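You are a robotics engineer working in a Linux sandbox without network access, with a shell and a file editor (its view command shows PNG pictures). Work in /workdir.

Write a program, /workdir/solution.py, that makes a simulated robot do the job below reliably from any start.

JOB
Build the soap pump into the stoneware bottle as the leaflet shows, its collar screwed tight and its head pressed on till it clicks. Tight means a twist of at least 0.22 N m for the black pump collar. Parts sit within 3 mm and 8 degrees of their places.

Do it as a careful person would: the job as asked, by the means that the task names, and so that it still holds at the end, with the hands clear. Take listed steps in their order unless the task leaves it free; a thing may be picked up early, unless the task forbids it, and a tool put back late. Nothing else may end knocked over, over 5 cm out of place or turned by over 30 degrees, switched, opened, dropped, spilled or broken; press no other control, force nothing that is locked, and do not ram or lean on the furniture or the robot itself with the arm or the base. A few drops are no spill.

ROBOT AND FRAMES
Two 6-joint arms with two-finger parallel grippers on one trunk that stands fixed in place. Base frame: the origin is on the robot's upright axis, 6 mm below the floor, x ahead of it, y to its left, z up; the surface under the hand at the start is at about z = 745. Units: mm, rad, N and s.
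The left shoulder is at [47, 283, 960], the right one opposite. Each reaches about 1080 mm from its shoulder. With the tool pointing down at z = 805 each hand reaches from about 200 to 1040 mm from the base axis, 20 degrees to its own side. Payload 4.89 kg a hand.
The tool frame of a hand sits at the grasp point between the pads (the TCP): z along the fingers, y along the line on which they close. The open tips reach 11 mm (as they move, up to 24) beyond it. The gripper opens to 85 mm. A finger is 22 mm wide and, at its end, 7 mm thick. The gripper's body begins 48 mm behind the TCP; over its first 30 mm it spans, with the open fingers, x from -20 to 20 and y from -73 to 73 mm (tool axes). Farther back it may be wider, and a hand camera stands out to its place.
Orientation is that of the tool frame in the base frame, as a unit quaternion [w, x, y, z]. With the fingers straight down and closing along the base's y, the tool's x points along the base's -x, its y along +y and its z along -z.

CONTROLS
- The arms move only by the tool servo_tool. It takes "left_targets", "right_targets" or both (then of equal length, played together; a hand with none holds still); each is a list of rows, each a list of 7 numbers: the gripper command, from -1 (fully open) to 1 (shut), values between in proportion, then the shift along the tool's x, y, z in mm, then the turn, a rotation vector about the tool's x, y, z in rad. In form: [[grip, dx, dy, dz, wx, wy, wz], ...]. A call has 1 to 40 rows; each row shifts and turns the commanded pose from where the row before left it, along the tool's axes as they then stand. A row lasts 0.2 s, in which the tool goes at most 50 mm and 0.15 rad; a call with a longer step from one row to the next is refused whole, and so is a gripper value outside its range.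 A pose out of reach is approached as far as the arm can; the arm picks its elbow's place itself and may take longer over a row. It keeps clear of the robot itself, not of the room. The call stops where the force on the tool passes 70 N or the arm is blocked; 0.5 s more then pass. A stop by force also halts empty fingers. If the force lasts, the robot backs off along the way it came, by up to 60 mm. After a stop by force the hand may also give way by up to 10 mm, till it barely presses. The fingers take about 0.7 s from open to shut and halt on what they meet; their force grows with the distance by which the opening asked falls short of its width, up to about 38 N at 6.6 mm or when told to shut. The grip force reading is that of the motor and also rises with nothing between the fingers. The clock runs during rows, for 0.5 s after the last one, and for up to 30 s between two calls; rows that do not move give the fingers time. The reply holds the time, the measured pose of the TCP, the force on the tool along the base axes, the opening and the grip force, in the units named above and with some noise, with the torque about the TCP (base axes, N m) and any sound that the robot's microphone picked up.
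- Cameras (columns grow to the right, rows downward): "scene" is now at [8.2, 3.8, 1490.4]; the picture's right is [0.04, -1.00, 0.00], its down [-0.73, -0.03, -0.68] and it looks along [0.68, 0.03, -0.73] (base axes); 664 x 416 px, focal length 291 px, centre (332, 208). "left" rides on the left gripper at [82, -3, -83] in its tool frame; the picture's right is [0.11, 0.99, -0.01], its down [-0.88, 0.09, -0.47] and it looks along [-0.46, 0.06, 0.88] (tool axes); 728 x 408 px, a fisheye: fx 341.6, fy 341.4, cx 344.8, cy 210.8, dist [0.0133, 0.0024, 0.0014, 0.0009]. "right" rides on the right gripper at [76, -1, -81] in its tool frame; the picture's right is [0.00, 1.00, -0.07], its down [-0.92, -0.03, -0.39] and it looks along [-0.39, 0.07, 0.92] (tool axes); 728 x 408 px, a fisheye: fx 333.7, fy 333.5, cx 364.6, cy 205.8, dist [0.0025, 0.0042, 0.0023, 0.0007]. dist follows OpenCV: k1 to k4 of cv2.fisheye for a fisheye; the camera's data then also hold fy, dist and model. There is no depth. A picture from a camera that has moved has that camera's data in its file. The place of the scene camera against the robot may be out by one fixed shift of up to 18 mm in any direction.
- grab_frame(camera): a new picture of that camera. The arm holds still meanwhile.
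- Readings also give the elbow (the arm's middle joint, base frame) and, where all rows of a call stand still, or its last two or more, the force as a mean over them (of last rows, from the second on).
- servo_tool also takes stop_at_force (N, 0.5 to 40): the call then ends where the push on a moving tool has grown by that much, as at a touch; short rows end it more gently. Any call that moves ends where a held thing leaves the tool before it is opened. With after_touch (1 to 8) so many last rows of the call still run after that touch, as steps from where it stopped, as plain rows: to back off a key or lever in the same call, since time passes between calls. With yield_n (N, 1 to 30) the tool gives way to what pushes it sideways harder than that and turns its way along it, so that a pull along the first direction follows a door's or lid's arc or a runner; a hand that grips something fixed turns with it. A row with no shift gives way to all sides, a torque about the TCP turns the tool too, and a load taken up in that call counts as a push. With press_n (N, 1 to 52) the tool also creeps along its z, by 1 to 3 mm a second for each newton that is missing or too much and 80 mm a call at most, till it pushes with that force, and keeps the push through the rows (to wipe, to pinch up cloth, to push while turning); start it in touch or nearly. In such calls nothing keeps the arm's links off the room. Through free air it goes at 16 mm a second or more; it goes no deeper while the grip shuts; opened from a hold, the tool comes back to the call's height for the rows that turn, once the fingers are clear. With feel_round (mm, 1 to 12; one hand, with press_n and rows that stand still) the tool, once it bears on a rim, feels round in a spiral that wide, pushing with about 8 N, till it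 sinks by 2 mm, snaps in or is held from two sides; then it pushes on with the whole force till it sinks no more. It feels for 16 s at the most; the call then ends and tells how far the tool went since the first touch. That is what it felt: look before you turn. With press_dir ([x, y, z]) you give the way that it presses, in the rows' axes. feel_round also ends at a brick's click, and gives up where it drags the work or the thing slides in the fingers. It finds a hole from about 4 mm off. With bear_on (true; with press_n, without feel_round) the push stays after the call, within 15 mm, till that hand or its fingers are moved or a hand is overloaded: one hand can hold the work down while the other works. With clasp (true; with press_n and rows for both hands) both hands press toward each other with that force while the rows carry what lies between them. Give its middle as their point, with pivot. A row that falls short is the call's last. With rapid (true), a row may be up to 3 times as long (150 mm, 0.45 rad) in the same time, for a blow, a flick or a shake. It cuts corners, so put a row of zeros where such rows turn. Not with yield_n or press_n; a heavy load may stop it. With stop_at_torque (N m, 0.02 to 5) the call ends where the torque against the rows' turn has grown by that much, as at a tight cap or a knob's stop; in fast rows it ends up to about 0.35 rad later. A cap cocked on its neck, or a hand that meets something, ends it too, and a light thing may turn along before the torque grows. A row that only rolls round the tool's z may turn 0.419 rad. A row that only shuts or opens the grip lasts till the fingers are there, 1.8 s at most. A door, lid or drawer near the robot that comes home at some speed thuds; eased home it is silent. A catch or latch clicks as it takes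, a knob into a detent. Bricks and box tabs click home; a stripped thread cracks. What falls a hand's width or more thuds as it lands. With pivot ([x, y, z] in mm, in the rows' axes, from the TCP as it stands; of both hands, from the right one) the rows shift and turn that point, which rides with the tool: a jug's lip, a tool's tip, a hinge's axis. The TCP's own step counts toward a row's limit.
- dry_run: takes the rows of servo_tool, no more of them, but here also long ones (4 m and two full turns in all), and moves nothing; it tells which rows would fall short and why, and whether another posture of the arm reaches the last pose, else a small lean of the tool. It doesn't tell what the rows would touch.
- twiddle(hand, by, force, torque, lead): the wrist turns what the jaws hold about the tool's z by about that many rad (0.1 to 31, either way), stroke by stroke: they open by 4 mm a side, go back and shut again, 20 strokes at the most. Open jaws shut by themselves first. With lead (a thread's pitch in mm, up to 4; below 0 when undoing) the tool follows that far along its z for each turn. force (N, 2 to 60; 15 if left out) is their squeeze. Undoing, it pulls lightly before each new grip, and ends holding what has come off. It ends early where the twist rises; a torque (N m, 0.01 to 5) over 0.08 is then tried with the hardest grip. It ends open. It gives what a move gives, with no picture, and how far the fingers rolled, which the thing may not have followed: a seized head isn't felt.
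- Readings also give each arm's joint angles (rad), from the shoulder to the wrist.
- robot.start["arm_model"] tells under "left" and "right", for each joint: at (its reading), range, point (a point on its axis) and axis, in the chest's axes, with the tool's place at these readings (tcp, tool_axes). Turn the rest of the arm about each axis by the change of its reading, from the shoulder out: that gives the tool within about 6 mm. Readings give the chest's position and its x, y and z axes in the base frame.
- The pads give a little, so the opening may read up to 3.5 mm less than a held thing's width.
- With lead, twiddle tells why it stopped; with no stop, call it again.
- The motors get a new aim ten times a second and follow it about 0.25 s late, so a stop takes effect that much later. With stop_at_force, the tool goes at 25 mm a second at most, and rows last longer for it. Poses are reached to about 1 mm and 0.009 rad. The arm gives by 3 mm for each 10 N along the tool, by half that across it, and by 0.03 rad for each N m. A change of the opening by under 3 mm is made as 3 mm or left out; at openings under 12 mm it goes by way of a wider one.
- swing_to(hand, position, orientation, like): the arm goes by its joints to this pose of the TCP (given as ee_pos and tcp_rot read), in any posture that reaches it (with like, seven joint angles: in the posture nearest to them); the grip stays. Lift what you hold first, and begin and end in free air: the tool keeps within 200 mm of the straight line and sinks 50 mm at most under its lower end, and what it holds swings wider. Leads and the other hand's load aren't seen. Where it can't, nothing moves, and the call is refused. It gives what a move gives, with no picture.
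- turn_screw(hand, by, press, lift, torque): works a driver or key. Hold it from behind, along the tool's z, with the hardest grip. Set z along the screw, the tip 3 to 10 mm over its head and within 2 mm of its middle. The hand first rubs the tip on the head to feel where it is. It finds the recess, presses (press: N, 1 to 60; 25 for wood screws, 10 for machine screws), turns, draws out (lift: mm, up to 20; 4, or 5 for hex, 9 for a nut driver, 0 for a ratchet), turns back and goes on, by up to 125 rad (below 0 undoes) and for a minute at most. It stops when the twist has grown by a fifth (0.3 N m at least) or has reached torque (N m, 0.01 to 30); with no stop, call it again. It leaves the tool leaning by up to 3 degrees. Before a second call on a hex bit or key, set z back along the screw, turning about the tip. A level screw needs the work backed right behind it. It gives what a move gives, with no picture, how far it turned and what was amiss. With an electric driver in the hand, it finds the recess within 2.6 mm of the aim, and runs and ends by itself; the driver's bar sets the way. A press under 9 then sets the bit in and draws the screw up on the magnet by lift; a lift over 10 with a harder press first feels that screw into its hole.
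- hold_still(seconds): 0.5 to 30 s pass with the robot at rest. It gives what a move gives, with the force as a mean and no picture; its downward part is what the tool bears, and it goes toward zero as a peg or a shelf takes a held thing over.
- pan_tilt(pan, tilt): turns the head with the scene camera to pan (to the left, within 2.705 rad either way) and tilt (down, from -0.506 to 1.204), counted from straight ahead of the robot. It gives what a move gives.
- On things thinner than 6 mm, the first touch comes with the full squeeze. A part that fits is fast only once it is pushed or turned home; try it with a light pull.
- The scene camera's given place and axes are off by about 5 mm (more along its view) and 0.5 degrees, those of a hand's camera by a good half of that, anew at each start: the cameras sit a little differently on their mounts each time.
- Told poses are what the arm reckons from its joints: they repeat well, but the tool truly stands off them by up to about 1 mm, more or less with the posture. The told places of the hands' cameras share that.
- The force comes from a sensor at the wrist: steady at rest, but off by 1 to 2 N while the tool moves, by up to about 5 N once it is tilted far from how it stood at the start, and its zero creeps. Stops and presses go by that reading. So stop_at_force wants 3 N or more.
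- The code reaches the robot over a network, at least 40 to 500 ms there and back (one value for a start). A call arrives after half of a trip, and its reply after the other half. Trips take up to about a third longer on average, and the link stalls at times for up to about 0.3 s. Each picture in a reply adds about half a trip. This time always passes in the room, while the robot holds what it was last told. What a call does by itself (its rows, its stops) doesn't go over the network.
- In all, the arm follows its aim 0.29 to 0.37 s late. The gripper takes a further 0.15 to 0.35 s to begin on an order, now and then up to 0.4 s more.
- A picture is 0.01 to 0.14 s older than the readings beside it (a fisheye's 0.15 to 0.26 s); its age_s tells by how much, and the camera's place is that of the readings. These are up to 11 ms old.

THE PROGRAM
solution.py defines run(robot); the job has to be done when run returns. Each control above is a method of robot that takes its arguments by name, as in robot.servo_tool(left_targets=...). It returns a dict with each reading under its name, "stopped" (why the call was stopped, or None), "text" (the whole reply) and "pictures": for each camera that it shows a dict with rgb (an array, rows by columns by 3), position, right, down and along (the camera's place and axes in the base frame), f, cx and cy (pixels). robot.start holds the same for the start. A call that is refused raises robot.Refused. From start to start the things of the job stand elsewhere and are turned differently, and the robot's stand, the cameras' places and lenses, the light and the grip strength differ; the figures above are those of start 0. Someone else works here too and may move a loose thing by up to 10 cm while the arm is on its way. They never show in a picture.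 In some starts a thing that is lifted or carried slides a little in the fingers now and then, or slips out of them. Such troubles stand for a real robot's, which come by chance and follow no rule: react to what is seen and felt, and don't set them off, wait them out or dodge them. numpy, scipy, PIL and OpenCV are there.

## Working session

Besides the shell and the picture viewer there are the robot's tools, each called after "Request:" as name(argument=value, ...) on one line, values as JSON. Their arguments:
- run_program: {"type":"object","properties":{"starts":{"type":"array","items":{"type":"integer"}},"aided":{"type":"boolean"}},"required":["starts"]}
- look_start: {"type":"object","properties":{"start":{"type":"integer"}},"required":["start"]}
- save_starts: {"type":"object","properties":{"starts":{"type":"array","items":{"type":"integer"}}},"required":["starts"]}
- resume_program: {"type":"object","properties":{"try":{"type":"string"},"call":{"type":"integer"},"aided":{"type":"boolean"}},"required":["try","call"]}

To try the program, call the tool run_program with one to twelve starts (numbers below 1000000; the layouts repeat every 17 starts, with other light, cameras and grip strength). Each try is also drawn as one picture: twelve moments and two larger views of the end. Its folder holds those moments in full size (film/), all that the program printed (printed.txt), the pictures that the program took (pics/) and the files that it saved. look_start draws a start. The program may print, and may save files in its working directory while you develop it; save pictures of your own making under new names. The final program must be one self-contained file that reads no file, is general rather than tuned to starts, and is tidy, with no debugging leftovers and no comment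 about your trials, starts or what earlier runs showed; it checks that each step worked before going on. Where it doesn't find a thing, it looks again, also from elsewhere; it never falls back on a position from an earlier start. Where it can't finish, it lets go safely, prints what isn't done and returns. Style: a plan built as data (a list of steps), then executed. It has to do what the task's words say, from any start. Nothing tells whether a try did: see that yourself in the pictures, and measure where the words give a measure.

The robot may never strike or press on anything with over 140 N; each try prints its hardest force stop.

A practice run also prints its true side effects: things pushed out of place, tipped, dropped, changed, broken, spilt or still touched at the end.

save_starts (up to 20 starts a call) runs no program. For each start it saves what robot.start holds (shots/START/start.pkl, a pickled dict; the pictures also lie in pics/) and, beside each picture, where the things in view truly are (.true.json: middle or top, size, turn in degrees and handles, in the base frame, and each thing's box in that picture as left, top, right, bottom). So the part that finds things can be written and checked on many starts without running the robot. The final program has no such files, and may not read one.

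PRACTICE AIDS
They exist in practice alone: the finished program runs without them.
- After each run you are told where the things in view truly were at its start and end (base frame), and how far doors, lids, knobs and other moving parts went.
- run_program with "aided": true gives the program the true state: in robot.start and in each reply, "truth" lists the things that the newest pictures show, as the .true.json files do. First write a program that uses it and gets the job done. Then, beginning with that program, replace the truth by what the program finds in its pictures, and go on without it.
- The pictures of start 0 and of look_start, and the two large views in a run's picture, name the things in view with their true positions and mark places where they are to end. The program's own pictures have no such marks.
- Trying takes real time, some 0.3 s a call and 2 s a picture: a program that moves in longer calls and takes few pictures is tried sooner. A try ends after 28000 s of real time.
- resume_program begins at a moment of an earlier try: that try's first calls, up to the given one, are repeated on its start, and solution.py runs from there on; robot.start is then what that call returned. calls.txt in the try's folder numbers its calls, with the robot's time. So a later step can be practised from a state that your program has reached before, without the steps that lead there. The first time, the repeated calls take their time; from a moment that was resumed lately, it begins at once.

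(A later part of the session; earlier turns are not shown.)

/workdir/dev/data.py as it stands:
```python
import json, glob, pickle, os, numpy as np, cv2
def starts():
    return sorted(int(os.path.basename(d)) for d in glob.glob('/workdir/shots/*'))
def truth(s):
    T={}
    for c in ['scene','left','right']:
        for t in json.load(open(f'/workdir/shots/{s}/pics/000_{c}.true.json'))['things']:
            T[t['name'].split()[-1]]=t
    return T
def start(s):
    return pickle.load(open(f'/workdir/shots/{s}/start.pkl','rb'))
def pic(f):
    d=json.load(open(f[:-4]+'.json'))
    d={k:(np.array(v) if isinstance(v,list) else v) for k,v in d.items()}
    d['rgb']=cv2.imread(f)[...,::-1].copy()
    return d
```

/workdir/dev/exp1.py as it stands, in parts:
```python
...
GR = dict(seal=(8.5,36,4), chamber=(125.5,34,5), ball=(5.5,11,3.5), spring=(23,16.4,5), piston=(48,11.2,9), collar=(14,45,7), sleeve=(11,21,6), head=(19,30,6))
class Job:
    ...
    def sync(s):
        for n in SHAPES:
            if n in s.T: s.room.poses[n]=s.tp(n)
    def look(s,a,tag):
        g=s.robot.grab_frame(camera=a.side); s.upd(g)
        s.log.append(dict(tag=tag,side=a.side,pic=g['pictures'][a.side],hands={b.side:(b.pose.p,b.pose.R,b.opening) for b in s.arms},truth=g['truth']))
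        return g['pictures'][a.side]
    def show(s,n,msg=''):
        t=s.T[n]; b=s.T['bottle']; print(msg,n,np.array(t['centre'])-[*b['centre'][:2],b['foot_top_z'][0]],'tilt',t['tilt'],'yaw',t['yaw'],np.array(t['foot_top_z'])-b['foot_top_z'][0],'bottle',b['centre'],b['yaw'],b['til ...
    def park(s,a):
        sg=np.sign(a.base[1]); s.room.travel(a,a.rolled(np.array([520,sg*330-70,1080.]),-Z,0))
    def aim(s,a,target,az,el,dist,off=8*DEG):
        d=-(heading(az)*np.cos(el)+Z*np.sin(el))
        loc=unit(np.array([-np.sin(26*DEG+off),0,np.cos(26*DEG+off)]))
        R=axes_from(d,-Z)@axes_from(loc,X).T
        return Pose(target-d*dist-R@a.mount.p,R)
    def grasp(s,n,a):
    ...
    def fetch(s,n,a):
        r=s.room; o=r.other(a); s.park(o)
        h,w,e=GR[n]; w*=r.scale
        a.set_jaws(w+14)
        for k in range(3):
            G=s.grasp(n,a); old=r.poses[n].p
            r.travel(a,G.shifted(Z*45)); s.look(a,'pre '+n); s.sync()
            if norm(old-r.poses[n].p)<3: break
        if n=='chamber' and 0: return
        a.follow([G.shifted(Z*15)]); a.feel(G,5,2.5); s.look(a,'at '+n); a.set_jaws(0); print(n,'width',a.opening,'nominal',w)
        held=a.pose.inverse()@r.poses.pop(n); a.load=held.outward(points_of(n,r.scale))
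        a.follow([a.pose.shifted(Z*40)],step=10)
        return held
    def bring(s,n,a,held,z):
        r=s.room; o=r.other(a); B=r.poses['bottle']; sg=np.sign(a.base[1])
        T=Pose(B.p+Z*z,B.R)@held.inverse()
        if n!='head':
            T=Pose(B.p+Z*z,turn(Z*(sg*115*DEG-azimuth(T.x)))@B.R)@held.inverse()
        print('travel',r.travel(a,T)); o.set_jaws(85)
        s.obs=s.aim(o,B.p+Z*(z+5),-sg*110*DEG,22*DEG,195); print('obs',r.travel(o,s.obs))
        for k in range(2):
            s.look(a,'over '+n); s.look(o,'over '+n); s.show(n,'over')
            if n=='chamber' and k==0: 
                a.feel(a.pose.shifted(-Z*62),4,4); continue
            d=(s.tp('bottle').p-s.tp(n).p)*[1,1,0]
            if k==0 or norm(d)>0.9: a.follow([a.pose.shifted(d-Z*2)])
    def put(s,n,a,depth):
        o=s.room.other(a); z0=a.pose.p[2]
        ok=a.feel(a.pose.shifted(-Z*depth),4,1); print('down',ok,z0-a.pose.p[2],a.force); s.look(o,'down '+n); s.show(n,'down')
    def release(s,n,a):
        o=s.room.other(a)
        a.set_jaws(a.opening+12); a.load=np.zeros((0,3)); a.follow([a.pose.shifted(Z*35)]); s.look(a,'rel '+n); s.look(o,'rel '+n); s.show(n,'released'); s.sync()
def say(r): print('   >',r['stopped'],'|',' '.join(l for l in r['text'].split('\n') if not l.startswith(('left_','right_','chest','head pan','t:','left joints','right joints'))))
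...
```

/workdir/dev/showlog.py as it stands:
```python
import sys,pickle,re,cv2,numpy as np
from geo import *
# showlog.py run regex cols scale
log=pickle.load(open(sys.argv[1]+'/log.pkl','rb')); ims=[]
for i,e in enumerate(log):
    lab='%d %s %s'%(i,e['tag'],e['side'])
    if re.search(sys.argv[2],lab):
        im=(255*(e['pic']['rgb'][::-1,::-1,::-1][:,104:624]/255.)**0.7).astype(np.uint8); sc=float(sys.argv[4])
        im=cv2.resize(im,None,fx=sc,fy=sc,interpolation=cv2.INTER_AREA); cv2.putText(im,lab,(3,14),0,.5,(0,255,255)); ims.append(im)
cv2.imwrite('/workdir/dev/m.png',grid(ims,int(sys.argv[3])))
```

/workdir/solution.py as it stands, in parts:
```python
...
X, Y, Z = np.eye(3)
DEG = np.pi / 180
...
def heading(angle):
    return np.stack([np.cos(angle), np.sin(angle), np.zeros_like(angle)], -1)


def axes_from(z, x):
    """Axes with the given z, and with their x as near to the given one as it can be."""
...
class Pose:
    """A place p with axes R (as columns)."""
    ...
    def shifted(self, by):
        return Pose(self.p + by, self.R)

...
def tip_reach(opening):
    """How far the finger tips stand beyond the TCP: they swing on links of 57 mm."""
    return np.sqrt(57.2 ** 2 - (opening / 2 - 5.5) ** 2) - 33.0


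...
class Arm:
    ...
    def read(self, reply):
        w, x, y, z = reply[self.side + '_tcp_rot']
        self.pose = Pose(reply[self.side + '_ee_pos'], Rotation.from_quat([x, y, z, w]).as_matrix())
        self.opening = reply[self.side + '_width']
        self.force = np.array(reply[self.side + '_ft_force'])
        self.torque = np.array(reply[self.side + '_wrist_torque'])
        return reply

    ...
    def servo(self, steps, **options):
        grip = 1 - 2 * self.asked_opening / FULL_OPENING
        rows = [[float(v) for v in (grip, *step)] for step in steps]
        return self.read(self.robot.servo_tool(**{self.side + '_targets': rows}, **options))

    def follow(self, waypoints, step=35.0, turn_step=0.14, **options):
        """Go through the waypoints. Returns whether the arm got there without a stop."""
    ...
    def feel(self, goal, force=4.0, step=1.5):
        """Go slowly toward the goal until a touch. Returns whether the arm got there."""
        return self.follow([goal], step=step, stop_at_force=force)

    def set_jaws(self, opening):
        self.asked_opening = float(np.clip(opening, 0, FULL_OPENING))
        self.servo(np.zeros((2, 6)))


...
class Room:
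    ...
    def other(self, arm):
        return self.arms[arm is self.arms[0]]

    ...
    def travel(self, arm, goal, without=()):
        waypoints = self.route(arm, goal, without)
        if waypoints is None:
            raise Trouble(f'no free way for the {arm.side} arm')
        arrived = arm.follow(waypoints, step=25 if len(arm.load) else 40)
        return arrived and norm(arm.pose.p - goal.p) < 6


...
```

View /workdir/dev/m.png

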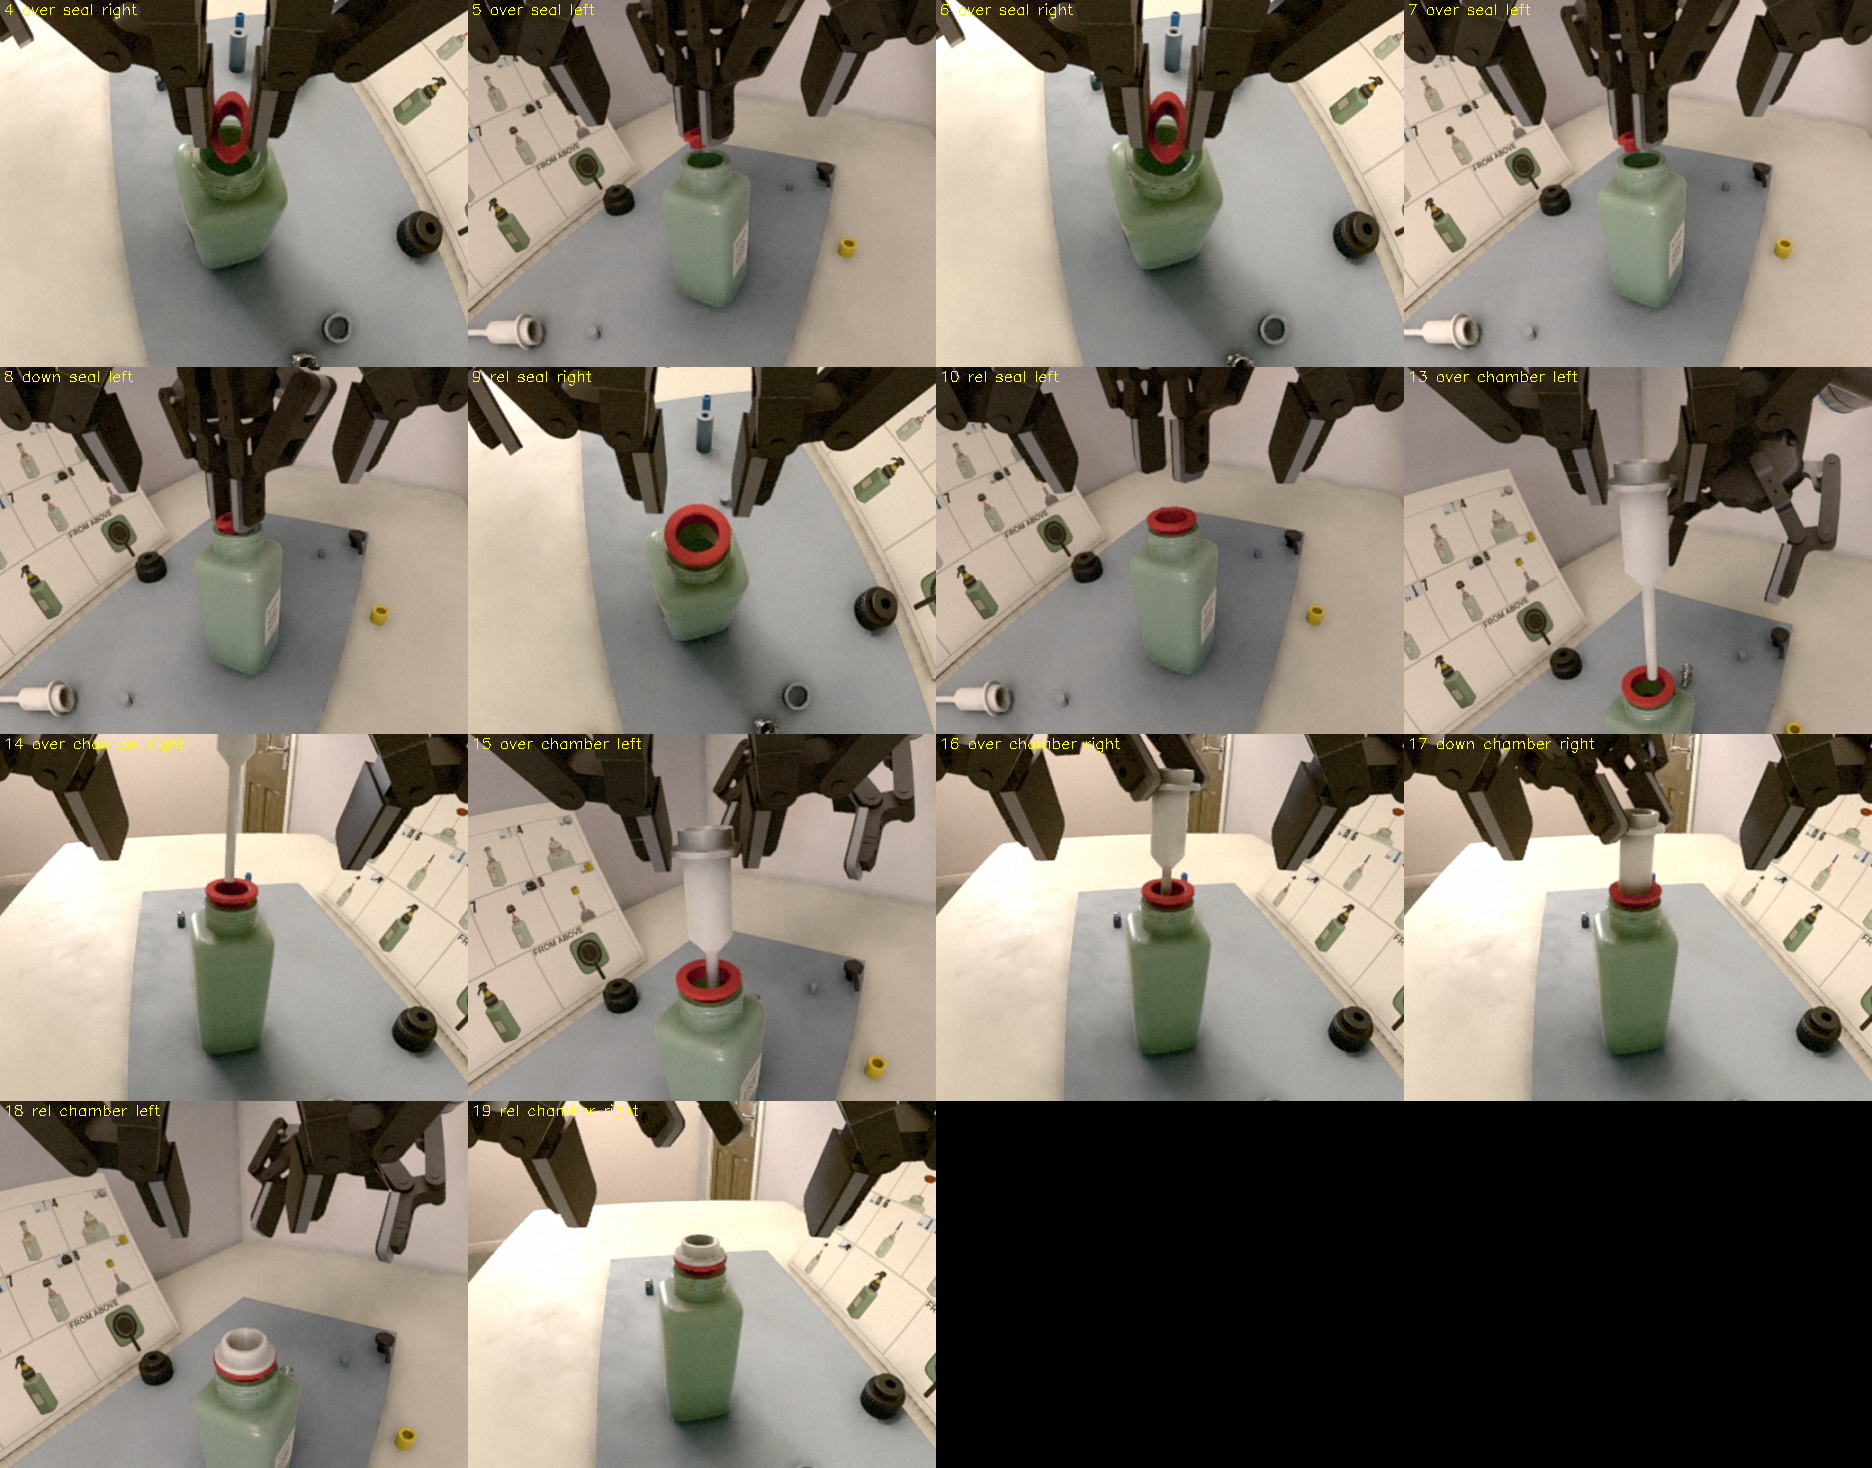

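```bash
cd /workdir && cat >> dev/exp1.py <<'EOF'
def ramp(s,n,a,forces,pic=True):
    o=s.room.other(a)
    for F in forces:
        r=a.servo(np.zeros((6,6)),press_n=F,press_dir=[float(v) for v in -Z@a.pose.R]); print('press',F,'z',a.pose.p,a.force,a.opening); say(r)
    s.look(o,'pressed '+n); s.show(n,'pressed')
def tamp(s,n,a,w,top,forces):
    B=s.room.poses['bottle']; a.set_jaws(w); sg=np.sign(a.base[1])
    P=Pose(B.p+Z*(top+tip_reach(w)+10),axes_from(-Z,heading(sg*115*DEG)))
    a.follow([P.shifted(Z*15),P]); a.feel(P.shifted(-Z*25),4,1); print('touch',a.pose.p[2]-tip_reach(w)-B.p[2], a.pose.p)
    ramp(s,n,a,forces); a.follow([a.pose.shifted(Z*30)]); a.set_jaws(60); s.look(a,'tamped '+n); s.look(s.room.other(a),'tamped '+n); s.show(n,'tamped'); s.sync()
EOF
sed -i "s/a.set_jaws(0); print(n,'width',a.opening,'nominal',w)/a.set_jaws(w-3 if n=='seal' else 0); print(n,'width',a.opening,'nominal',w,a.servo(np.zeros((1,6)))[a.side+'_finger_force'])/" dev/exp1.py
cat src/[a-d]_*.py dev/exp1.py > solution.py && cat >> solution.py <<'EOF'
def main(s):
    L,R=s.arms
    h=s.fetch('seal',R); s.bring('seal',R,h,134+12); s.put('seal',R,20); s.release('seal',R); tamp(s,'seal',R,20,142,[5,10,20,30,45])
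    h=s.fetch('chamber',L); s.bring('chamber',L,h,137+12); s.put('chamber',L,75); s.release('chamber',L); tamp(s,'chamber',L,14,150,[10,30])
    h=s.fetch('ball',L); s.bring('ball',L,h,148+12); s.put('ball',L,20); s.release('ball',L)
    B=s.room.poses['bottle']; s.room.travel(L,s.aim(L,B.p+Z*148,120*DEG,88*DEG,170)); s.look(L,'inside ball'); s.show('ball')
    h=s.fetch('spring',R); s.bring('spring',R,h,148+12); s.put('spring',R,35); s.release('spring',R)
    s.room.travel(R,s.aim(R,B.p+Z*148,-120*DEG,88*DEG,170)); s.look(R,'inside spring'); s.show('spring')
    h=s.fetch('piston',L); s.bring('piston',L,h,148+12); s.put('piston',L,40); ramp(s,'piston',L,[3,6,10,20,30]); s.release('piston',L)
    h=s.fetch('collar',R); s.bring('collar',R,h,205); s.put('collar',R,88)
EOF
```

```text
(no output)
```

Request:
run_program(starts=[22], aided=true)

```text
start 22: the program ran to its end; ended at 273 s after 180 calls; force stops 1, the hardest at 107 N; side effects: sp collar is still touched; sp piston was dropped, not set down; picture: runs/009_start22/film.png
truly, at the start (base frame, mm): red neck seal middle [572.0, -138.0, 760.0], turned -76.0 degrees; white pump chamber middle [821.0, 80.0, 764.0], turned -64.0 degrees; steel valve ball middle [638.0, 110.0, 772.0], turned -98.0 degrees; pump spring middle [650.0, -202.0, 768.0], turned -143.0 degrees; blue piston middle [747.0, 139.0, 783.0], turned 43.0 degrees; yellow lock sleeve middle [505.0, -160.0, 754.0], turned 74.0 degrees; black pump collar middle [806.0, -159.0, 769.0], turned 84.0 degrees; black pump head middle [533.0, -297.0, 766.0], turned -174.0 degrees; stoneware bottle middle [642.0, -77.0, 822.0], turned -98.0 degrees; pump parts board middle [695.0, -84.0, 778.0], turned -98.0 degrees
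truly, at the end (base frame, mm): red neck seal middle [572.0, -138.0, 760.0], turned -76.0 degrees; white pump chamber middle [643.0, -76.0, 834.0], turned 18.0 degrees; blue piston middle [652.0, 17.0, 762.0], turned 15.0 degrees; yellow lock sleeve middle [505.0, -160.0, 754.0], turned 74.0 degrees; black pump collar middle [642.0, -77.0, 922.0], turned 134.0 degrees; black pump head middle [533.0, -297.0, 766.0], turned -174.0 degrees; stoneware bottle middle [642.0, -77.0, 822.0], turned -98.0 degrees; pump parts board middle [695.0, -84.0, 778.0], turned -98.0 degrees; pump leaflet middle [963.0, -70.0, 879.0], turned -97.0 degrees
642.0, -77.0, 822.0] -98.0 0
released ball [  0.   0. 150.] tilt 15 yaw -150.0 [144. 157.] bottle [642.0, -77.0, 822.0] -98.0 0
 ball [ 0.  2. 96.] tilt 22 yaw -153.0 [ 89. 104.] bottle [642.0, -77.0, 822.0] -98.0 0
spring grasp 0.0 (np.float64(17.894088303682178), np.float64(25.90957935822679))
spring width 16.0 nominal 15.957199999999998 51.7
travel True
obs True
over spring [  0.   1. 173.] tilt 0 yaw -78.0 [159. 187.] bottle [642.0, -77.0, 822.0] -98.0 0
over spring [  0.   0. 171.] tilt 0 yaw -78.0 [157. 185.] bottle [642.0, -77.0, 822.0] -98.0 0
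down False 12.5 [-0.3 -0.4  1.1]
down spring [  0.   0. 158.] tilt 0 yaw -78.0 [145. 172.] bottle [642.0, -77.0, 822.0] -98.0 0
released spring [  2.   7. 153.] tilt 32 yaw -68.0 [135. 170.] bottle [642.0, -77.0, 822.0] -98.0 0
 spring [  2.   7. 153.] tilt 32 yaw -68.0 [135. 170.] bottle [642.0, -77.0, 822.0] -98.0 0
piston grasp 0.0 (np.float64(16.31635433375456), np.float64(18.132881831303546))
piston width 10.4 nominal 10.897599999999999 51.8
travel True
obs True
over piston [  1.  -1. 189.] tilt 0 yaw -96.0 [161. 218.] bottle [642.0, -77.0, 822.0] -98.0 0
over piston [  0.   0. 188.] tilt 0 yaw -96.0 [160. 216.] bottle [642.0, -77.0, 822.0] -98.0 0
down False 0.0 [0.1 0.  1.3]
down piston [  0.   0. 188.] tilt 0 yaw -96.0 [160. 217.] bottle [642.0, -77.0, 822.0] -98.0 0
press 3 z [642.  -77.  976.6] [0.3 0.3 2.7] 10.4
   > None | stops so far: 1, the hardest at 107 N
press 6 z [642.1 -77.  976.6] [0.1 0.7 6.4] 10.4
   > None | stops so far: 1, the hardest at 107 N
press 10 z [642.2 -77.  976.5] [-0.5  1.  10.3] 10.4
   > None | stops so far: 1, the hardest at 107 N
press 20 z [642.1 -76.9 976.4] [ 0.7  1.6 19.1] 10.4
   > None | stops so far: 1, the hardest at 107 N
press 30 z [642.3 -76.7 976.3] [ 0.3  2.  27.7] 10.4
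   > None | stops so far: 1, the hardest at 107 N
pressed piston [  1.   0. 188.] tilt 1 yaw -97.0 [160. 216.] bottle [642.0, -77.0, 822.0] -98.0 0
released piston [10. 94.  7.] tilt 94 yaw 15.0 [-5. 19.] bottle [642.0, -77.0, 822.0] -98.0 0
collar grasp 0.0 (np.float64(9.029786645604258), np.float64(34.02978664560426))
collar width 43.6 nominal 43.785 51.2
travel True
obs True
over collar [  0.   0. 220.] tilt 0 yaw 134.0 [206. 235.] bottle [642.0, -77.0, 822.0] -98.0 0
over collar [  0.   1. 218.] tilt 0 yaw 134.0 [203. 233.] bottle [642.0, -77.0, 822.0] -98.0 0
down False 49.5 [ 0.5 -0.3 -0.8]
down collar [  0.   0. 167.] tilt 1 yaw 134.0 [152. 182.] bottle [642.0, -77.0, 822.0] -98.0 0
```

```bash
cd /workdir; d=$(ls -d runs/* | tail -1); head -c -2400 $d/printed.txt | sed 's/bottle \[642.0, -77.0, 822.0\]//'; tail -1 $d/calls.txt
```

```text
seal grasp 0.0 (np.float64(6.78232092200808), np.float64(19.43039890660808))
seal width 32.4 nominal 35.028 0.5
travel True
obs True
over seal [-70. -61.   5.] tilt 0 yaw -76.0 [0. 9.]  -98.0 0
over seal [-70. -61.   5.] tilt 0 yaw -76.0 [0. 9.]  -98.0 0
down True 19.09999999999991 [-0.3  0.1  0.8]
down seal [-70. -61.   5.] tilt 0 yaw -76.0 [0. 9.]  -98.0 0
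released seal [-70. -61.   5.] tilt 0 yaw -76.0 [0. 9.]  -98.0 0
touch 134.1142852277269 [641.8 -77.3 913. ]
press 5 z [641.9 -77.3 913. ] [-0.3 -0.4  5. ] 20.4
   > None | stops so far: 1, the hardest at 107 N
press 10 z [641.9 -77.3 912.9] [-1.6 -1.1 11.3] 20.4
   > None | stops so far: 1, the hardest at 107 N
press 20 z [642.  -77.4 912.9] [-3.3 -2.1 19.5] 20.4
   > None | stops so far: 1, the hardest at 107 N
press 30 z [642.1 -77.4 912.9] [-5.2 -3.  30. ] 20.8
   > None | stops so far: 1, the hardest at 107 N
press 45 z [642.2 -77.1 912.8] [-6.9 -5.2 45.2] 19.6
   > None | stops so far: 1, the hardest at 107 N
pressed seal [-70. -61.   5.] tilt 0 yaw -76.0 [0. 9.]  -98.0 0
tamped seal [-70. -61.   5.] tilt 0 yaw -76.0 [0. 9.]  -98.0 0
chamber grasp -42.0 (np.float64(1.3155198551490361), np.float64(16.52195145404486))
chamber width 32.4 nominal 33.082 51.2
travel True
obs True
over chamber [  0.   1. 213.] tilt 1 yaw 16.0 [147. 280.]  -98.0 0
over chamber [  0.   1. 151.] tilt 1 yaw 16.0 [ 85. 217.]  -98.0 0
down False 59.89999999999998 [-0.5 -1.8  0.8]
down chamber [-1.  2. 89.] tilt 1 yaw 16.0 [ 23. 155.]  -98.0 0
released chamber [ 0.  2. 79.] tilt 0 yaw 15.0 [ 13. 145.]  -98.0 0
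touch 144.95667121465624 [642.5 -76.8 924. ]
press 10 z [642.6 -76.9 923.9] [-1.1  1.5  9.7] 14.4
   > None | stops so far: 1, the hardest at 107 N
press 30 z [642.7 -77.1 923.8] [-4.   3.5 30.9] 14.8
   > None | stops so far: 1, the hardest at 107 N
pressed chamber [ 0.  2. 79.] tilt 0 yaw 15.0 [ 13. 145.]  -98.0 0
tamped chamber [ 0.  2. 79.] tilt 0 yaw 15.0 [ 13. 145.]  -98.0 0
ball grasp 0.0 (np.float64(14.324998713724153), np.float64(39.324998713724156))
ball width 10.4 nominal 10.703 52.0
travel True
obs True
over ball [  0.   0. 167.] tilt 15 yaw -150.0 [160. 173.]  -98.0 0
over ball [  0.   0. 165.] tilt 15 yaw -150.0 [158. 171.]  -98.0 0
down False 14.300000000000068 [0.1 0.  1.6]
down ball [  0.   0. 150.] tilt 15 yaw -150.0 [144. 157.]  -98.0 0
released ball [  0.   0. 150.] tilt 15 yaw -150.0 [144. 157.] bottle [6180 273.2 s grab_frame
```

```bash
cd /workdir && grep -v -E 'servo_tool$|grab_frame$' runs/009_start22/calls.txt; cat src/[a-d]_*.py dev/exp1.py > solution.py && cat >> solution.py <<'EOF'
def main(s):
    L,a=s.arms; r=s.room; n='seal'
    s.park(L); a.set_jaws(49)
    for e in (4,7):
      GR['seal']=(8.5,36,e)
      for w in (33,31,29,27,24,20):
        G=s.grasp(n,a); r.travel(a,G.shifted(Z*15)); a.feel(G,5,2.5); a.set_jaws(w); f=a.servo(np.zeros((2,6)))['right_finger_force']; o=a.opening
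        a.follow([a.pose.shifted(Z*15)],step=10); s.look(a,'lift %d %d'%(e,w)); print('e',e,'w',w,o,f,s.T[n]['centre'],s.T[n]['tilt'])
        a.feel(G,4,2.5); a.set_jaws(49); a.follow([a.pose.shifted(Z*15)],step=10)
EOF
```

```text
(no output)
```

Request:
run_program(starts=[22,39], aided=true)

```text
start 22: the program ran to its end; ended at 148 s after 112 calls; force stops 0; side effects: the hand isn't clear of sp seal; picture: runs/010_start22/film.png
truly, at the start (base frame, mm): red neck seal middle [572.0, -138.0, 760.0], turned -76.0 degrees; white pump chamber middle [821.0, 80.0, 764.0], turned -64.0 degrees; steel valve ball middle [638.0, 110.0, 772.0], turned -98.0 degrees; pump spring middle [650.0, -202.0, 768.0], turned -143.0 degrees; blue piston middle [747.0, 139.0, 783.0], turned 43.0 degrees; yellow lock sleeve middle [505.0, -160.0, 754.0], turned 74.0 degrees; black pump collar middle [806.0, -159.0, 769.0], turned 84.0 degrees; black pump head middle [533.0, -297.0, 766.0], turned -174.0 degrees; stoneware bottle middle [642.0, -77.0, 822.0], turned -98.0 degrees; pump parts board middle [695.0, -84.0, 778.0], turned -98.0 degrees
truly, at the end (base frame, mm): red neck seal middle [578.0, -192.0, 760.0], turned -75.0 degrees; white pump chamber middle [821.0, 80.0, 764.0], turned -64.0 degrees; steel valve ball middle [638.0, 110.0, 772.0], turned -98.0 degrees; pump spring middle [650.0, -202.0, 768.0], turned -143.0 degrees; blue piston middle [747.0, 139.0, 783.0], turned 43.0 degrees; yellow lock sleeve middle [505.0, -160.0, 754.0], turned 74.0 degrees; black pump collar middle [806.0, -159.0, 769.0], turned 84.0 degrees; black pump head middle [533.0, -297.0, 766.0], turned -174.0 degrees; stoneware bottle middle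 [642.0, -77.0, 822.0], turned -98.0 degrees; pump parts board middle [695.0, -84.0, 778.0], turned -98.0 degrees; pump leaflet middle [963.0, -70.0, 879.0], turned -97.0 degrees
seal grasp 0.0 (np.float64(6.78232092200808), np.float64(19.43039890660808))
e 4 w 33 33.2 0.1 [579.0, -192.0, 760.0] 0
seal grasp 0.0 (np.float64(6.78232092200808), np.float64(19.43039890660808))
e 4 w 31 31.2 0.0 [579.0, -192.0, 760.0] 0
seal grasp 0.0 (np.float64(6.78232092200808), np.float64(19.43039890660808))
e 4 w 29 29.2 0.2 [579.0, -192.0, 760.0] 0
seal grasp 0.0 (np.float64(6.78232092200808), np.float64(19.43039890660808))
e 4 w 27 27.2 0.1 [579.0, -192.0, 760.0] 0
seal grasp 0.0 (np.float64(6.78232092200808), np.float64(19.43039890660808))
e 4 w 24 24.4 0.0 [579.0, -192.0, 760.0] 0
seal grasp 0.0 (np.float64(6.78232092200808), np.float64(19.43039890660808))
e 4 w 20 20.0 0.0 [579.0, -192.0, 760.0] 0
seal grasp 0.0 (np.float64(3.78232092200808), np.float64(19.43039890660808))
e 7 w 33 33.2 0.0 [579.0, -192.0, 760.0] 0
seal grasp 0.0 (np.float64(3.78232092200808), np.float64(19.43039890660808))
e 7 w 31 31.2 0.1 [579.0, -192.0, 760.0] 0
seal grasp 0.0 (np.float64(3.78232092200808), np.float64(19.43039890660808))
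e 7 w 29 29.2 0.1 [578.0, -192.0, 760.0] 0
seal grasp 0.0 (np.float64(3.78232092200808), np.float64(19.43039890660808))
e 7 w 27 27.2 0.1 [578.0, -192.0, 760.0] 0
seal grasp 0.0 (np.float64(3.78232092200808), np.float64(19.43039890660808))
e 7 w 24 24.0 0.0 [578.0, -192.0, 760.0] 0
seal grasp 0.0 (np.float64(3.78232092200808), np.float64(19.43039890660808))
e 7 w 20 20.0 0.1 [578.0, -192.0, 760.0] 0

start 39: the program ran to its end; ended at 150 s after 112 calls; force stops 0; side effects: none; picture: runs/010_start39/film.png
truly, at the start (base frame, mm): red neck seal middle [572.0, -138.0, 760.0], turned -76.0 degrees; white pump chamber middle [821.0, 80.0, 764.0], turned -64.0 degrees; steel valve ball middle [638.0, 110.0, 772.0], turned -98.0 degrees; pump spring middle [650.0, -202.0, 768.0], turned -143.0 degrees; blue piston middle [747.0, 139.0, 783.0], turned 43.0 degrees; yellow lock sleeve middle [505.0, -160.0, 754.0], turned 74.0 degrees; black pump collar middle [806.0, -159.0, 769.0], turned 84.0 degrees; black pump head middle [533.0, -297.0, 766.0], turned -174.0 degrees; stoneware bottle middle [642.0, -77.0, 822.0], turned -98.0 degrees; pump parts board middle [695.0, -84.0, 778.0], turned -98.0 degrees
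truly, at the end (base frame, mm): red neck seal middle [571.0, -138.0, 760.0], turned -79.0 degrees; white pump chamber middle [821.0, 80.0, 764.0], turned -64.0 degrees; steel valve ball middle [638.0, 110.0, 772.0], turned -98.0 degrees; pump spring middle [650.0, -202.0, 768.0], turned -143.0 degrees; blue piston middle [747.0, 139.0, 783.0], turned 43.0 degrees; yellow lock sleeve middle [505.0, -160.0, 754.0], turned 74.0 degrees; black pump collar middle [806.0, -159.0, 769.0], turned 84.0 degrees; black pump head middle [533.0, -297.0, 766.0], turned -174.0 degrees; stoneware bottle middle [642.0, -77.0, 822.0], turned -98.0 degrees; pump parts board middle [695.0, -84.0, 778.0], turned -98.0 degrees; pump leaflet middle [963.0, -70.0, 879.0], turned -97.0 degrees
seal grasp 0.0 (np.float64(6.78232092200808), np.float64(19.43039890660808))
e 4 w 33 33.5 0.9 [572.0, -137.0, 760.0] 0
seal grasp 0.0 (np.float64(6.78232092200808), np.float64(19.43039890660808))
e 4 w 31 31.2 0.4 [572.0, -138.0, 760.0] 0
seal grasp 0.0 (np.float64(6.78232092200808), np.float64(19.43039890660808))
e 4 w 29 29.6 0.8 [572.0, -138.0, 760.0] 0
seal grasp 0.0 (np.float64(6.78232092200808), np.float64(19.43039890660808))
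e 4 w 27 27.7 0.4 [572.0, -138.0, 760.0] 0
seal grasp 0.0 (np.float64(6.78232092200808), np.float64(19.43039890660808))
e 4 w 24 25.7 1.4 [572.0, -138.0, 760.0] 0
seal grasp 0.0 (np.float64(6.78232092200808), np.float64(19.43039890660808))
e 4 w 20 20.7 1.6 [572.0, -138.0, 774.0] 0
seal grasp 0.0 (np.float64(3.78232092200808), np.float64(19.43039890660808))
e 7 w 33 33.9 0.6 [572.0, -138.0, 772.0] 0
seal grasp 0.0 (np.float64(3.78232092200808), np.float64(19.43039890660808))
e 7 w 31 31.2 1.4 [572.0, -138.0, 768.0] 1
seal grasp 0.0 (np.float64(3.78232092200808), np.float64(19.43039890660808))
e 7 w 29 29.2 1.1 [572.0, -139.0, 760.0] 0
seal grasp 0.0 (np.float64(3.78232092200808), np.float64(19.43039890660808))
e 7 w 27 27.7 1.2 [572.0, -138.0, 760.0] 2
seal grasp 0.0 (np.float64(3.78232092200808), np.float64(19.43039890660808))
e 7 w 24 24.6 0.7 [571.0, -138.0, 760.0] 0
seal grasp 0.0 (np.float64(3.78232092200808), np.float64(19.43039890660808))
e 7 w 20 20.7 1.2 [571.0, -138.0, 772.0] 0
```

```bash
cd /workdir; d=$(ls -d runs/* | tail -1); cd dev; python3 showlog.py ../$d 'lift 4' 6 0.62
```

```text
(no output)
```

View /workdir/dev/m.png

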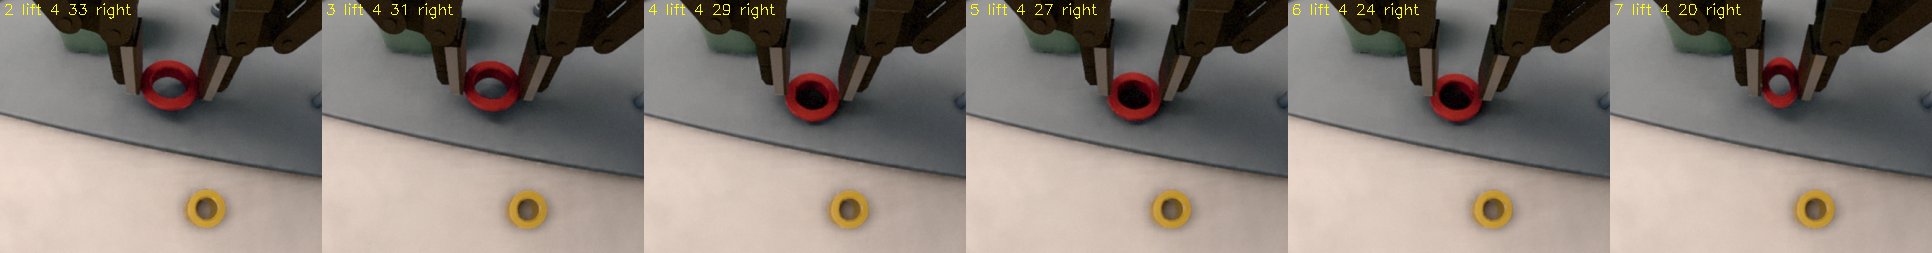

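```bash
cd /workdir && sed -i "s/a.set_jaws(w-3 if n=='seal' else 0)/a.set_jaws(0)/; s/a.follow(\[a.pose.shifted(d-Z\*2)\])/a.feel(a.pose.shifted(d-Z*2))/" dev/exp1.py
cat src/[a-d]_*.py dev/exp1.py > solution.py && cat >> solution.py <<'EOF'
def main(s):
    L,R=s.arms
    h=s.fetch('seal',R); s.bring('seal',R,h,134+12); s.put('seal',R,20); s.release('seal',R); tamp(s,'seal',R,20,142,[5,10,20,30,45])
    h=s.fetch('chamber',L); s.bring('chamber',L,h,137+12); s.put('chamber',L,75); s.release('chamber',L); tamp(s,'chamber',L,14,150,[10,30])
    h=s.fetch('ball',L); s.bring('ball',L,h,148+12); s.put('ball',L,20); s.release('ball',L)
    B=s.room.poses['bottle']; s.room.travel(L,s.aim(L,B.p+Z*148,120*DEG,88*DEG,170)); s.look(L,'inside ball'); s.show('ball')
    h=s.fetch('spring',R); s.bring('spring',R,h,148+12); s.put('spring',R,35); s.release('spring',R)
    s.room.travel(R,s.aim(R,B.p+Z*148,-120*DEG,88*DEG,170)); s.look(R,'inside spring'); s.show('spring')
    h=s.fetch('piston',L); s.bring('piston',L,h,148+12); s.put('piston',L,40); ramp(s,'piston',L,[3,6,10,20,30]); s.release('piston',L)
    h=s.fetch('collar',R); s.bring('collar',R,h,205); s.put('collar',R,88)
EOF
```

```text
(no output)
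```

Request:
run_program(starts=[39], aided=true)

```text
start 39: the program ran to its end; ended at 289 s after 181 calls; force stops 0; side effects: sp collar is still touched; picture: runs/011_start39/film.png
truly, at the start (base frame, mm): red neck seal middle [572.0, -138.0, 760.0], turned -76.0 degrees; white pump chamber middle [821.0, 80.0, 764.0], turned -64.0 degrees; steel valve ball middle [638.0, 110.0, 772.0], turned -98.0 degrees; pump spring middle [650.0, -202.0, 768.0], turned -143.0 degrees; blue piston middle [747.0, 139.0, 783.0], turned 43.0 degrees; yellow lock sleeve middle [505.0, -160.0, 754.0], turned 74.0 degrees; black pump collar middle [806.0, -159.0, 769.0], turned 84.0 degrees; black pump head middle [533.0, -297.0, 766.0], turned -174.0 degrees; stoneware bottle middle [642.0, -77.0, 822.0], turned -98.0 degrees; pump parts board middle [695.0, -84.0, 778.0], turned -98.0 degrees
truly, at the end (base frame, mm): red neck seal middle [643.0, -76.0, 887.0], turned -11.0 degrees; white pump chamber middle [642.0, -76.0, 837.0], turned 11.0 degrees; pump spring middle [650.0, -201.0, 768.0], turned -152.0 degrees; blue piston middle [642.0, -76.0, 892.0], turned -97.0 degrees; yellow lock sleeve middle [505.0, -160.0, 754.0], turned 74.0 degrees; black pump collar middle [643.0, -76.0, 931.0], turned 142.0 degrees; black pump head middle [533.0, -297.0, 766.0], turned -174.0 degrees; stoneware bottle middle [642.0, -76.0, 822.0], turned -98.0 degrees; pump parts board middle [695.0, -84.0, 778.0], turned -98.0 degrees; pump leaflet middle [963.0, -70.0, 879.0], turned -97.0 degrees
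642.0, -76.0, 822.0] -98.0 0
down False 9.199999999999932 [ 0.3 -0.4  1.2]
down ball [ -1.   0. 152.] tilt 0 yaw -148.0 [146. 157.] bottle [642.0, -76.0, 822.0] -98.0 0
released ball [ -1.   0. 152.] tilt 0 yaw -148.0 [146. 157.] bottle [642.0, -76.0, 822.0] -98.0 0
 ball [ 1.  0. 99.] tilt 66 yaw -121.0 [ 90. 108.] bottle [642.0, -76.0, 822.0] -98.0 0
spring grasp 0.0 (np.float64(17.894088303682178), np.float64(26.9091428987651))
spring width 16.0 nominal 15.957199999999998 36.4
travel False
obs True
over spring [   8. -125.   13.] tilt 0 yaw -152.0 [ 0. 27.] bottle [642.0, -76.0, 822.0] -98.0 0
over spring [   8. -125.   13.] tilt 0 yaw -152.0 [ 0. 27.] bottle [642.0, -76.0, 822.0] -98.0 0
down False 33.30000000000007 [-0.1 -1.1  0.8]
down spring [   8. -125.   13.] tilt 0 yaw -152.0 [ 0. 27.] bottle [642.0, -76.0, 822.0] -98.0 0
released spring [   8. -125.   13.] tilt 0 yaw -152.0 [ 0. 27.] bottle [642.0, -76.0, 822.0] -98.0 0
 spring [   8. -125.   13.] tilt 0 yaw -152.0 [ 0. 27.] bottle [642.0, -76.0, 822.0] -98.0 0
piston grasp 0.0 (np.float64(16.31635433375456), np.float64(18.132881831303546))
piston width 10.5 nominal 10.897599999999999 36.6
travel True
obs True
over piston [  0.  -2. 187.] tilt 1 yaw -97.0 [159. 216.] bottle [642.0, -76.0, 822.0] -98.0 0
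over piston [  0.   0. 185.] tilt 1 yaw -97.0 [157. 214.] bottle [642.0, -76.0, 822.0] -98.0 0
down False 12.0 [ 1.4 -0.1  1.2]
down piston [  0.   0. 173.] tilt 1 yaw -97.0 [145. 202.] bottle [642.0, -76.0, 822.0] -98.0 0
press 3 z [641.5 -75.5 962.6] [1.4 0.  3.3] 10.5
   > None | 
press 6 z [641.5 -75.7 961.5] [ 1.5 -0.6  4.8] 10.5
   > None | 
press 10 z [641.9 -75.  956.7] [ 1.2 -1.   5.9] 10.5
   > None | 
press 20 z [641.8 -75.1 938.6] [ 1.  -1.5  4.8] 10.5
   > None | 
press 30 z [641.7 -75.2 926.9] [-0.2  1.1 28.2] 10.5
   > None | 
pressed piston [  0.   0. 137.] tilt 1 yaw -97.0 [109. 165.] bottle [642.0, -76.0, 822.0] -98.0 0
released piston [  0.   0. 137.] tilt 0 yaw -97.0 [109. 166.] bottle [642.0, -76.0, 822.0] -98.0 0
collar grasp 0.0 (np.float64(9.029786645604258), np.float64(34.02978664560426))
collar width 43.7 nominal 43.785 36.2
travel True
obs True
over collar [  1.   0. 221.] tilt 0 yaw 142.0 [206. 236.] bottle [642.0, -76.0, 822.0] -98.0 0
over collar [  0.   0. 219.] tilt 0 yaw 142.0 [204. 234.] bottle [642.0, -76.0, 822.0] -98.0 0
down False 43.30000000000007 [ 1.5 -0.9  0.1]
down collar [  1.   0. 176.] tilt 0 yaw 142.0 [161. 191.] bottle [642.0, -76.0, 822.0] -98.0 0
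```

```bash
cd /workdir; d=$(ls -d runs/* | tail -1); head -c -2400 $d/printed.txt | sed 's/bottle \[642.0, -77.0, 822.0\]//' | grep -v -E '^(travel|obs) True|> None \| $'; tail -1 $d/calls.txt
```

```text
seal grasp 0.0 (np.float64(6.78232092200808), np.float64(19.43039890660808))
seal width 16.0 nominal 35.028 36.8
over seal [  1.   0. 151.] tilt 4 yaw -12.0 [145. 157.]  -98.0 0
over seal [  0.   0. 149.] tilt 4 yaw -12.0 [142. 155.]  -98.0 0
down False 12.100000000000023 [-0.1  0.1  0.4]
down seal [  0.   0. 137.] tilt 4 yaw -12.0 [130. 143.]  -98.0 0
released seal [  0.   0. 137.] tilt 4 yaw -12.0 [130. 143.]  -98.0 0
touch 142.1142852277269 [641.9 -77.  921. ]
press 5 z [642.2 -77.1 920. ] [-0.8 -0.9  4.2] 19.9
press 10 z [642.2 -77.1 919.5] [-2.2 -1.2  9. ] 19.9
press 20 z [642.6 -76.9 915.6] [-4.4 -2.7 20.1] 20.3
press 30 z [642.4 -76.7 915.5] [-3.5 -3.5 28.6] 20.3
press 45 z [642.6 -76.6 915.4] [-6.2 -5.1 44.6] 21.1
pressed seal [  1.   0. 132.] tilt 0 yaw -12.0 [127. 137.] bottle [642.0, -76.0, 822.0] -98.0 0
tamped seal [  1.   0. 132.] tilt 0 yaw -12.0 [127. 137.] bottle [642.0, -76.0, 822.0] -98.0 0
chamber grasp -42.0 (np.float64(1.3155198551490361), np.float64(16.52195145404486))
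chamber width 32.4 nominal 33.082 36.4
over chamber [ -1.  -1. 214.] tilt 1 yaw 15.0 [148. 280.] bottle [642.0, -76.0, 822.0] -98.0 0
over chamber [  0.  -1. 152.] tilt 1 yaw 15.0 [ 86. 218.] bottle [642.0, -76.0, 822.0] -98.0 0
down False 26.800000000000068 [-1.  -1.3 -0.3]
down chamber [  0.   1. 123.] tilt 1 yaw 15.0 [ 57. 189.] bottle [642.0, -76.0, 822.0] -98.0 0
released chamber [ 1.  0. 82.] tilt 0 yaw 11.0 [ 16. 148.] bottle [642.0, -76.0, 822.0] -98.0 0
touch 148.05667121465626 [641.7 -75.5 927.1]
press 10 z [641.8 -75.6 927. ] [-0.6  1.3  8.9] 13.7
press 30 z [641.9 -75.8 926.7] [-3.3  3.7 29.5] 14.0
pressed chamber [ 1.  1. 82.] tilt 0 yaw 11.0 [ 16. 147.]  -98.0 0
tamped chamber [ 1.  0. 82.] tilt 0 yaw 11.0 [ 16. 148.] bottle [642.0, -76.0, 822.0] -98.0 0
ball grasp 0.0 (np.float64(14.324998713724153), np.float64(39.324998713724156))
ball width 10.5 nominal 10.703 36.7
over ball [  0.  -1. 165.] tilt 0 yaw -148.0 [160. 170.] bottle [642.0, -76.0, 822.0] -98.0 0
over ball [  1.   0. 163.] tilt 0 yaw -148.0 [158. 169.] bottle [642.0, -76.0, 822.0] -98.0 0
down False 9.199999999999932 [ 0.3 -0.4  1.2]
down ball [ -1.   0. 152.
181 288.7 s grab_frame
```

```bash
cd /workdir && python3 - <<'EOF'
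import pickle,sys
sys.path.insert(0,'dev')
from data import truth
log=pickle.load(open('runs/011_start39/log.pkl','rb'))
g=[l.split()[0] for l in open('runs/011_start39/calls.txt') if 'grab' in l]
print([(g[i],e['tag']) for i,e in enumerate(log) if 'ball' in e['tag'] or 'spring' in e['tag']])
T={k:{a:b for a,b in v.items() if a!='box'} for k,v in truth(39).items()}
s=open('dev/exp1.py').read().replace("s.T={}","s.T=dict(T0)")
s=s.replace("a.follow([a.pose.shifted(Z*40)],step=10)\n        return held","r0=a.servo([[*(Z*10@a.pose.R),0,0,0]]*4); say(r0); print('lifted',a.opening)\n        if r0['stopped']: a.load=np.zeros((0,3)); s.look(a,'lost'); s.sync(); return s.fetch(n,a)\n        return held")
open('dev/exp1.py','w').write(s+'T0=%r\n'%T)
EOF
cat src/[a-d]_*.py dev/exp1.py > solution.py && cat >> solution.py <<'EOF'
def main(s):
    L,R=s.arms
    for n in ('seal','chamber','ball'): s.T.pop(n,0); s.room.poses.pop(n,0)
    B=s.room.poses['bottle']
    h=s.fetch('spring',R); s.bring('spring',R,h,148+12); s.put('spring',R,35); s.release('spring',R)
    s.room.travel(R,s.aim(R,B.p+Z*148,-120*DEG,88*DEG,170)); s.look(R,'inside spring'); s.show('spring')
    h=s.fetch('piston',L); s.bring('piston',L,h,148+12); s.put('piston',L,40); ramp(s,'piston',L,[8,10,12,15,15,25]); s.release('piston',L)
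    h=s.fetch('collar',R); s.bring('collar',R,h,195); s.put('collar',R,78)
EOF
```

```text
[('78', 'pre ball'), ('81', 'at ball'), ('88', 'over ball'), ('89', 'over ball'), ('91', 'over ball'), ('92', 'over ball'), ('95', 'down ball'), ('98', 'rel ball'), ('99', 'rel ball'), ('101', 'inside ball'), ('105', 'pre spring'), ('108', 'at spring'), ('115', 'over spring'), ('116', 'over spring'), ('120', 'over spring'), ('121', 'over spring'), ('124', 'down spring'), ('127', 'rel spring'), ('128', 'rel spring'), ('130', 'inside spring')]
```

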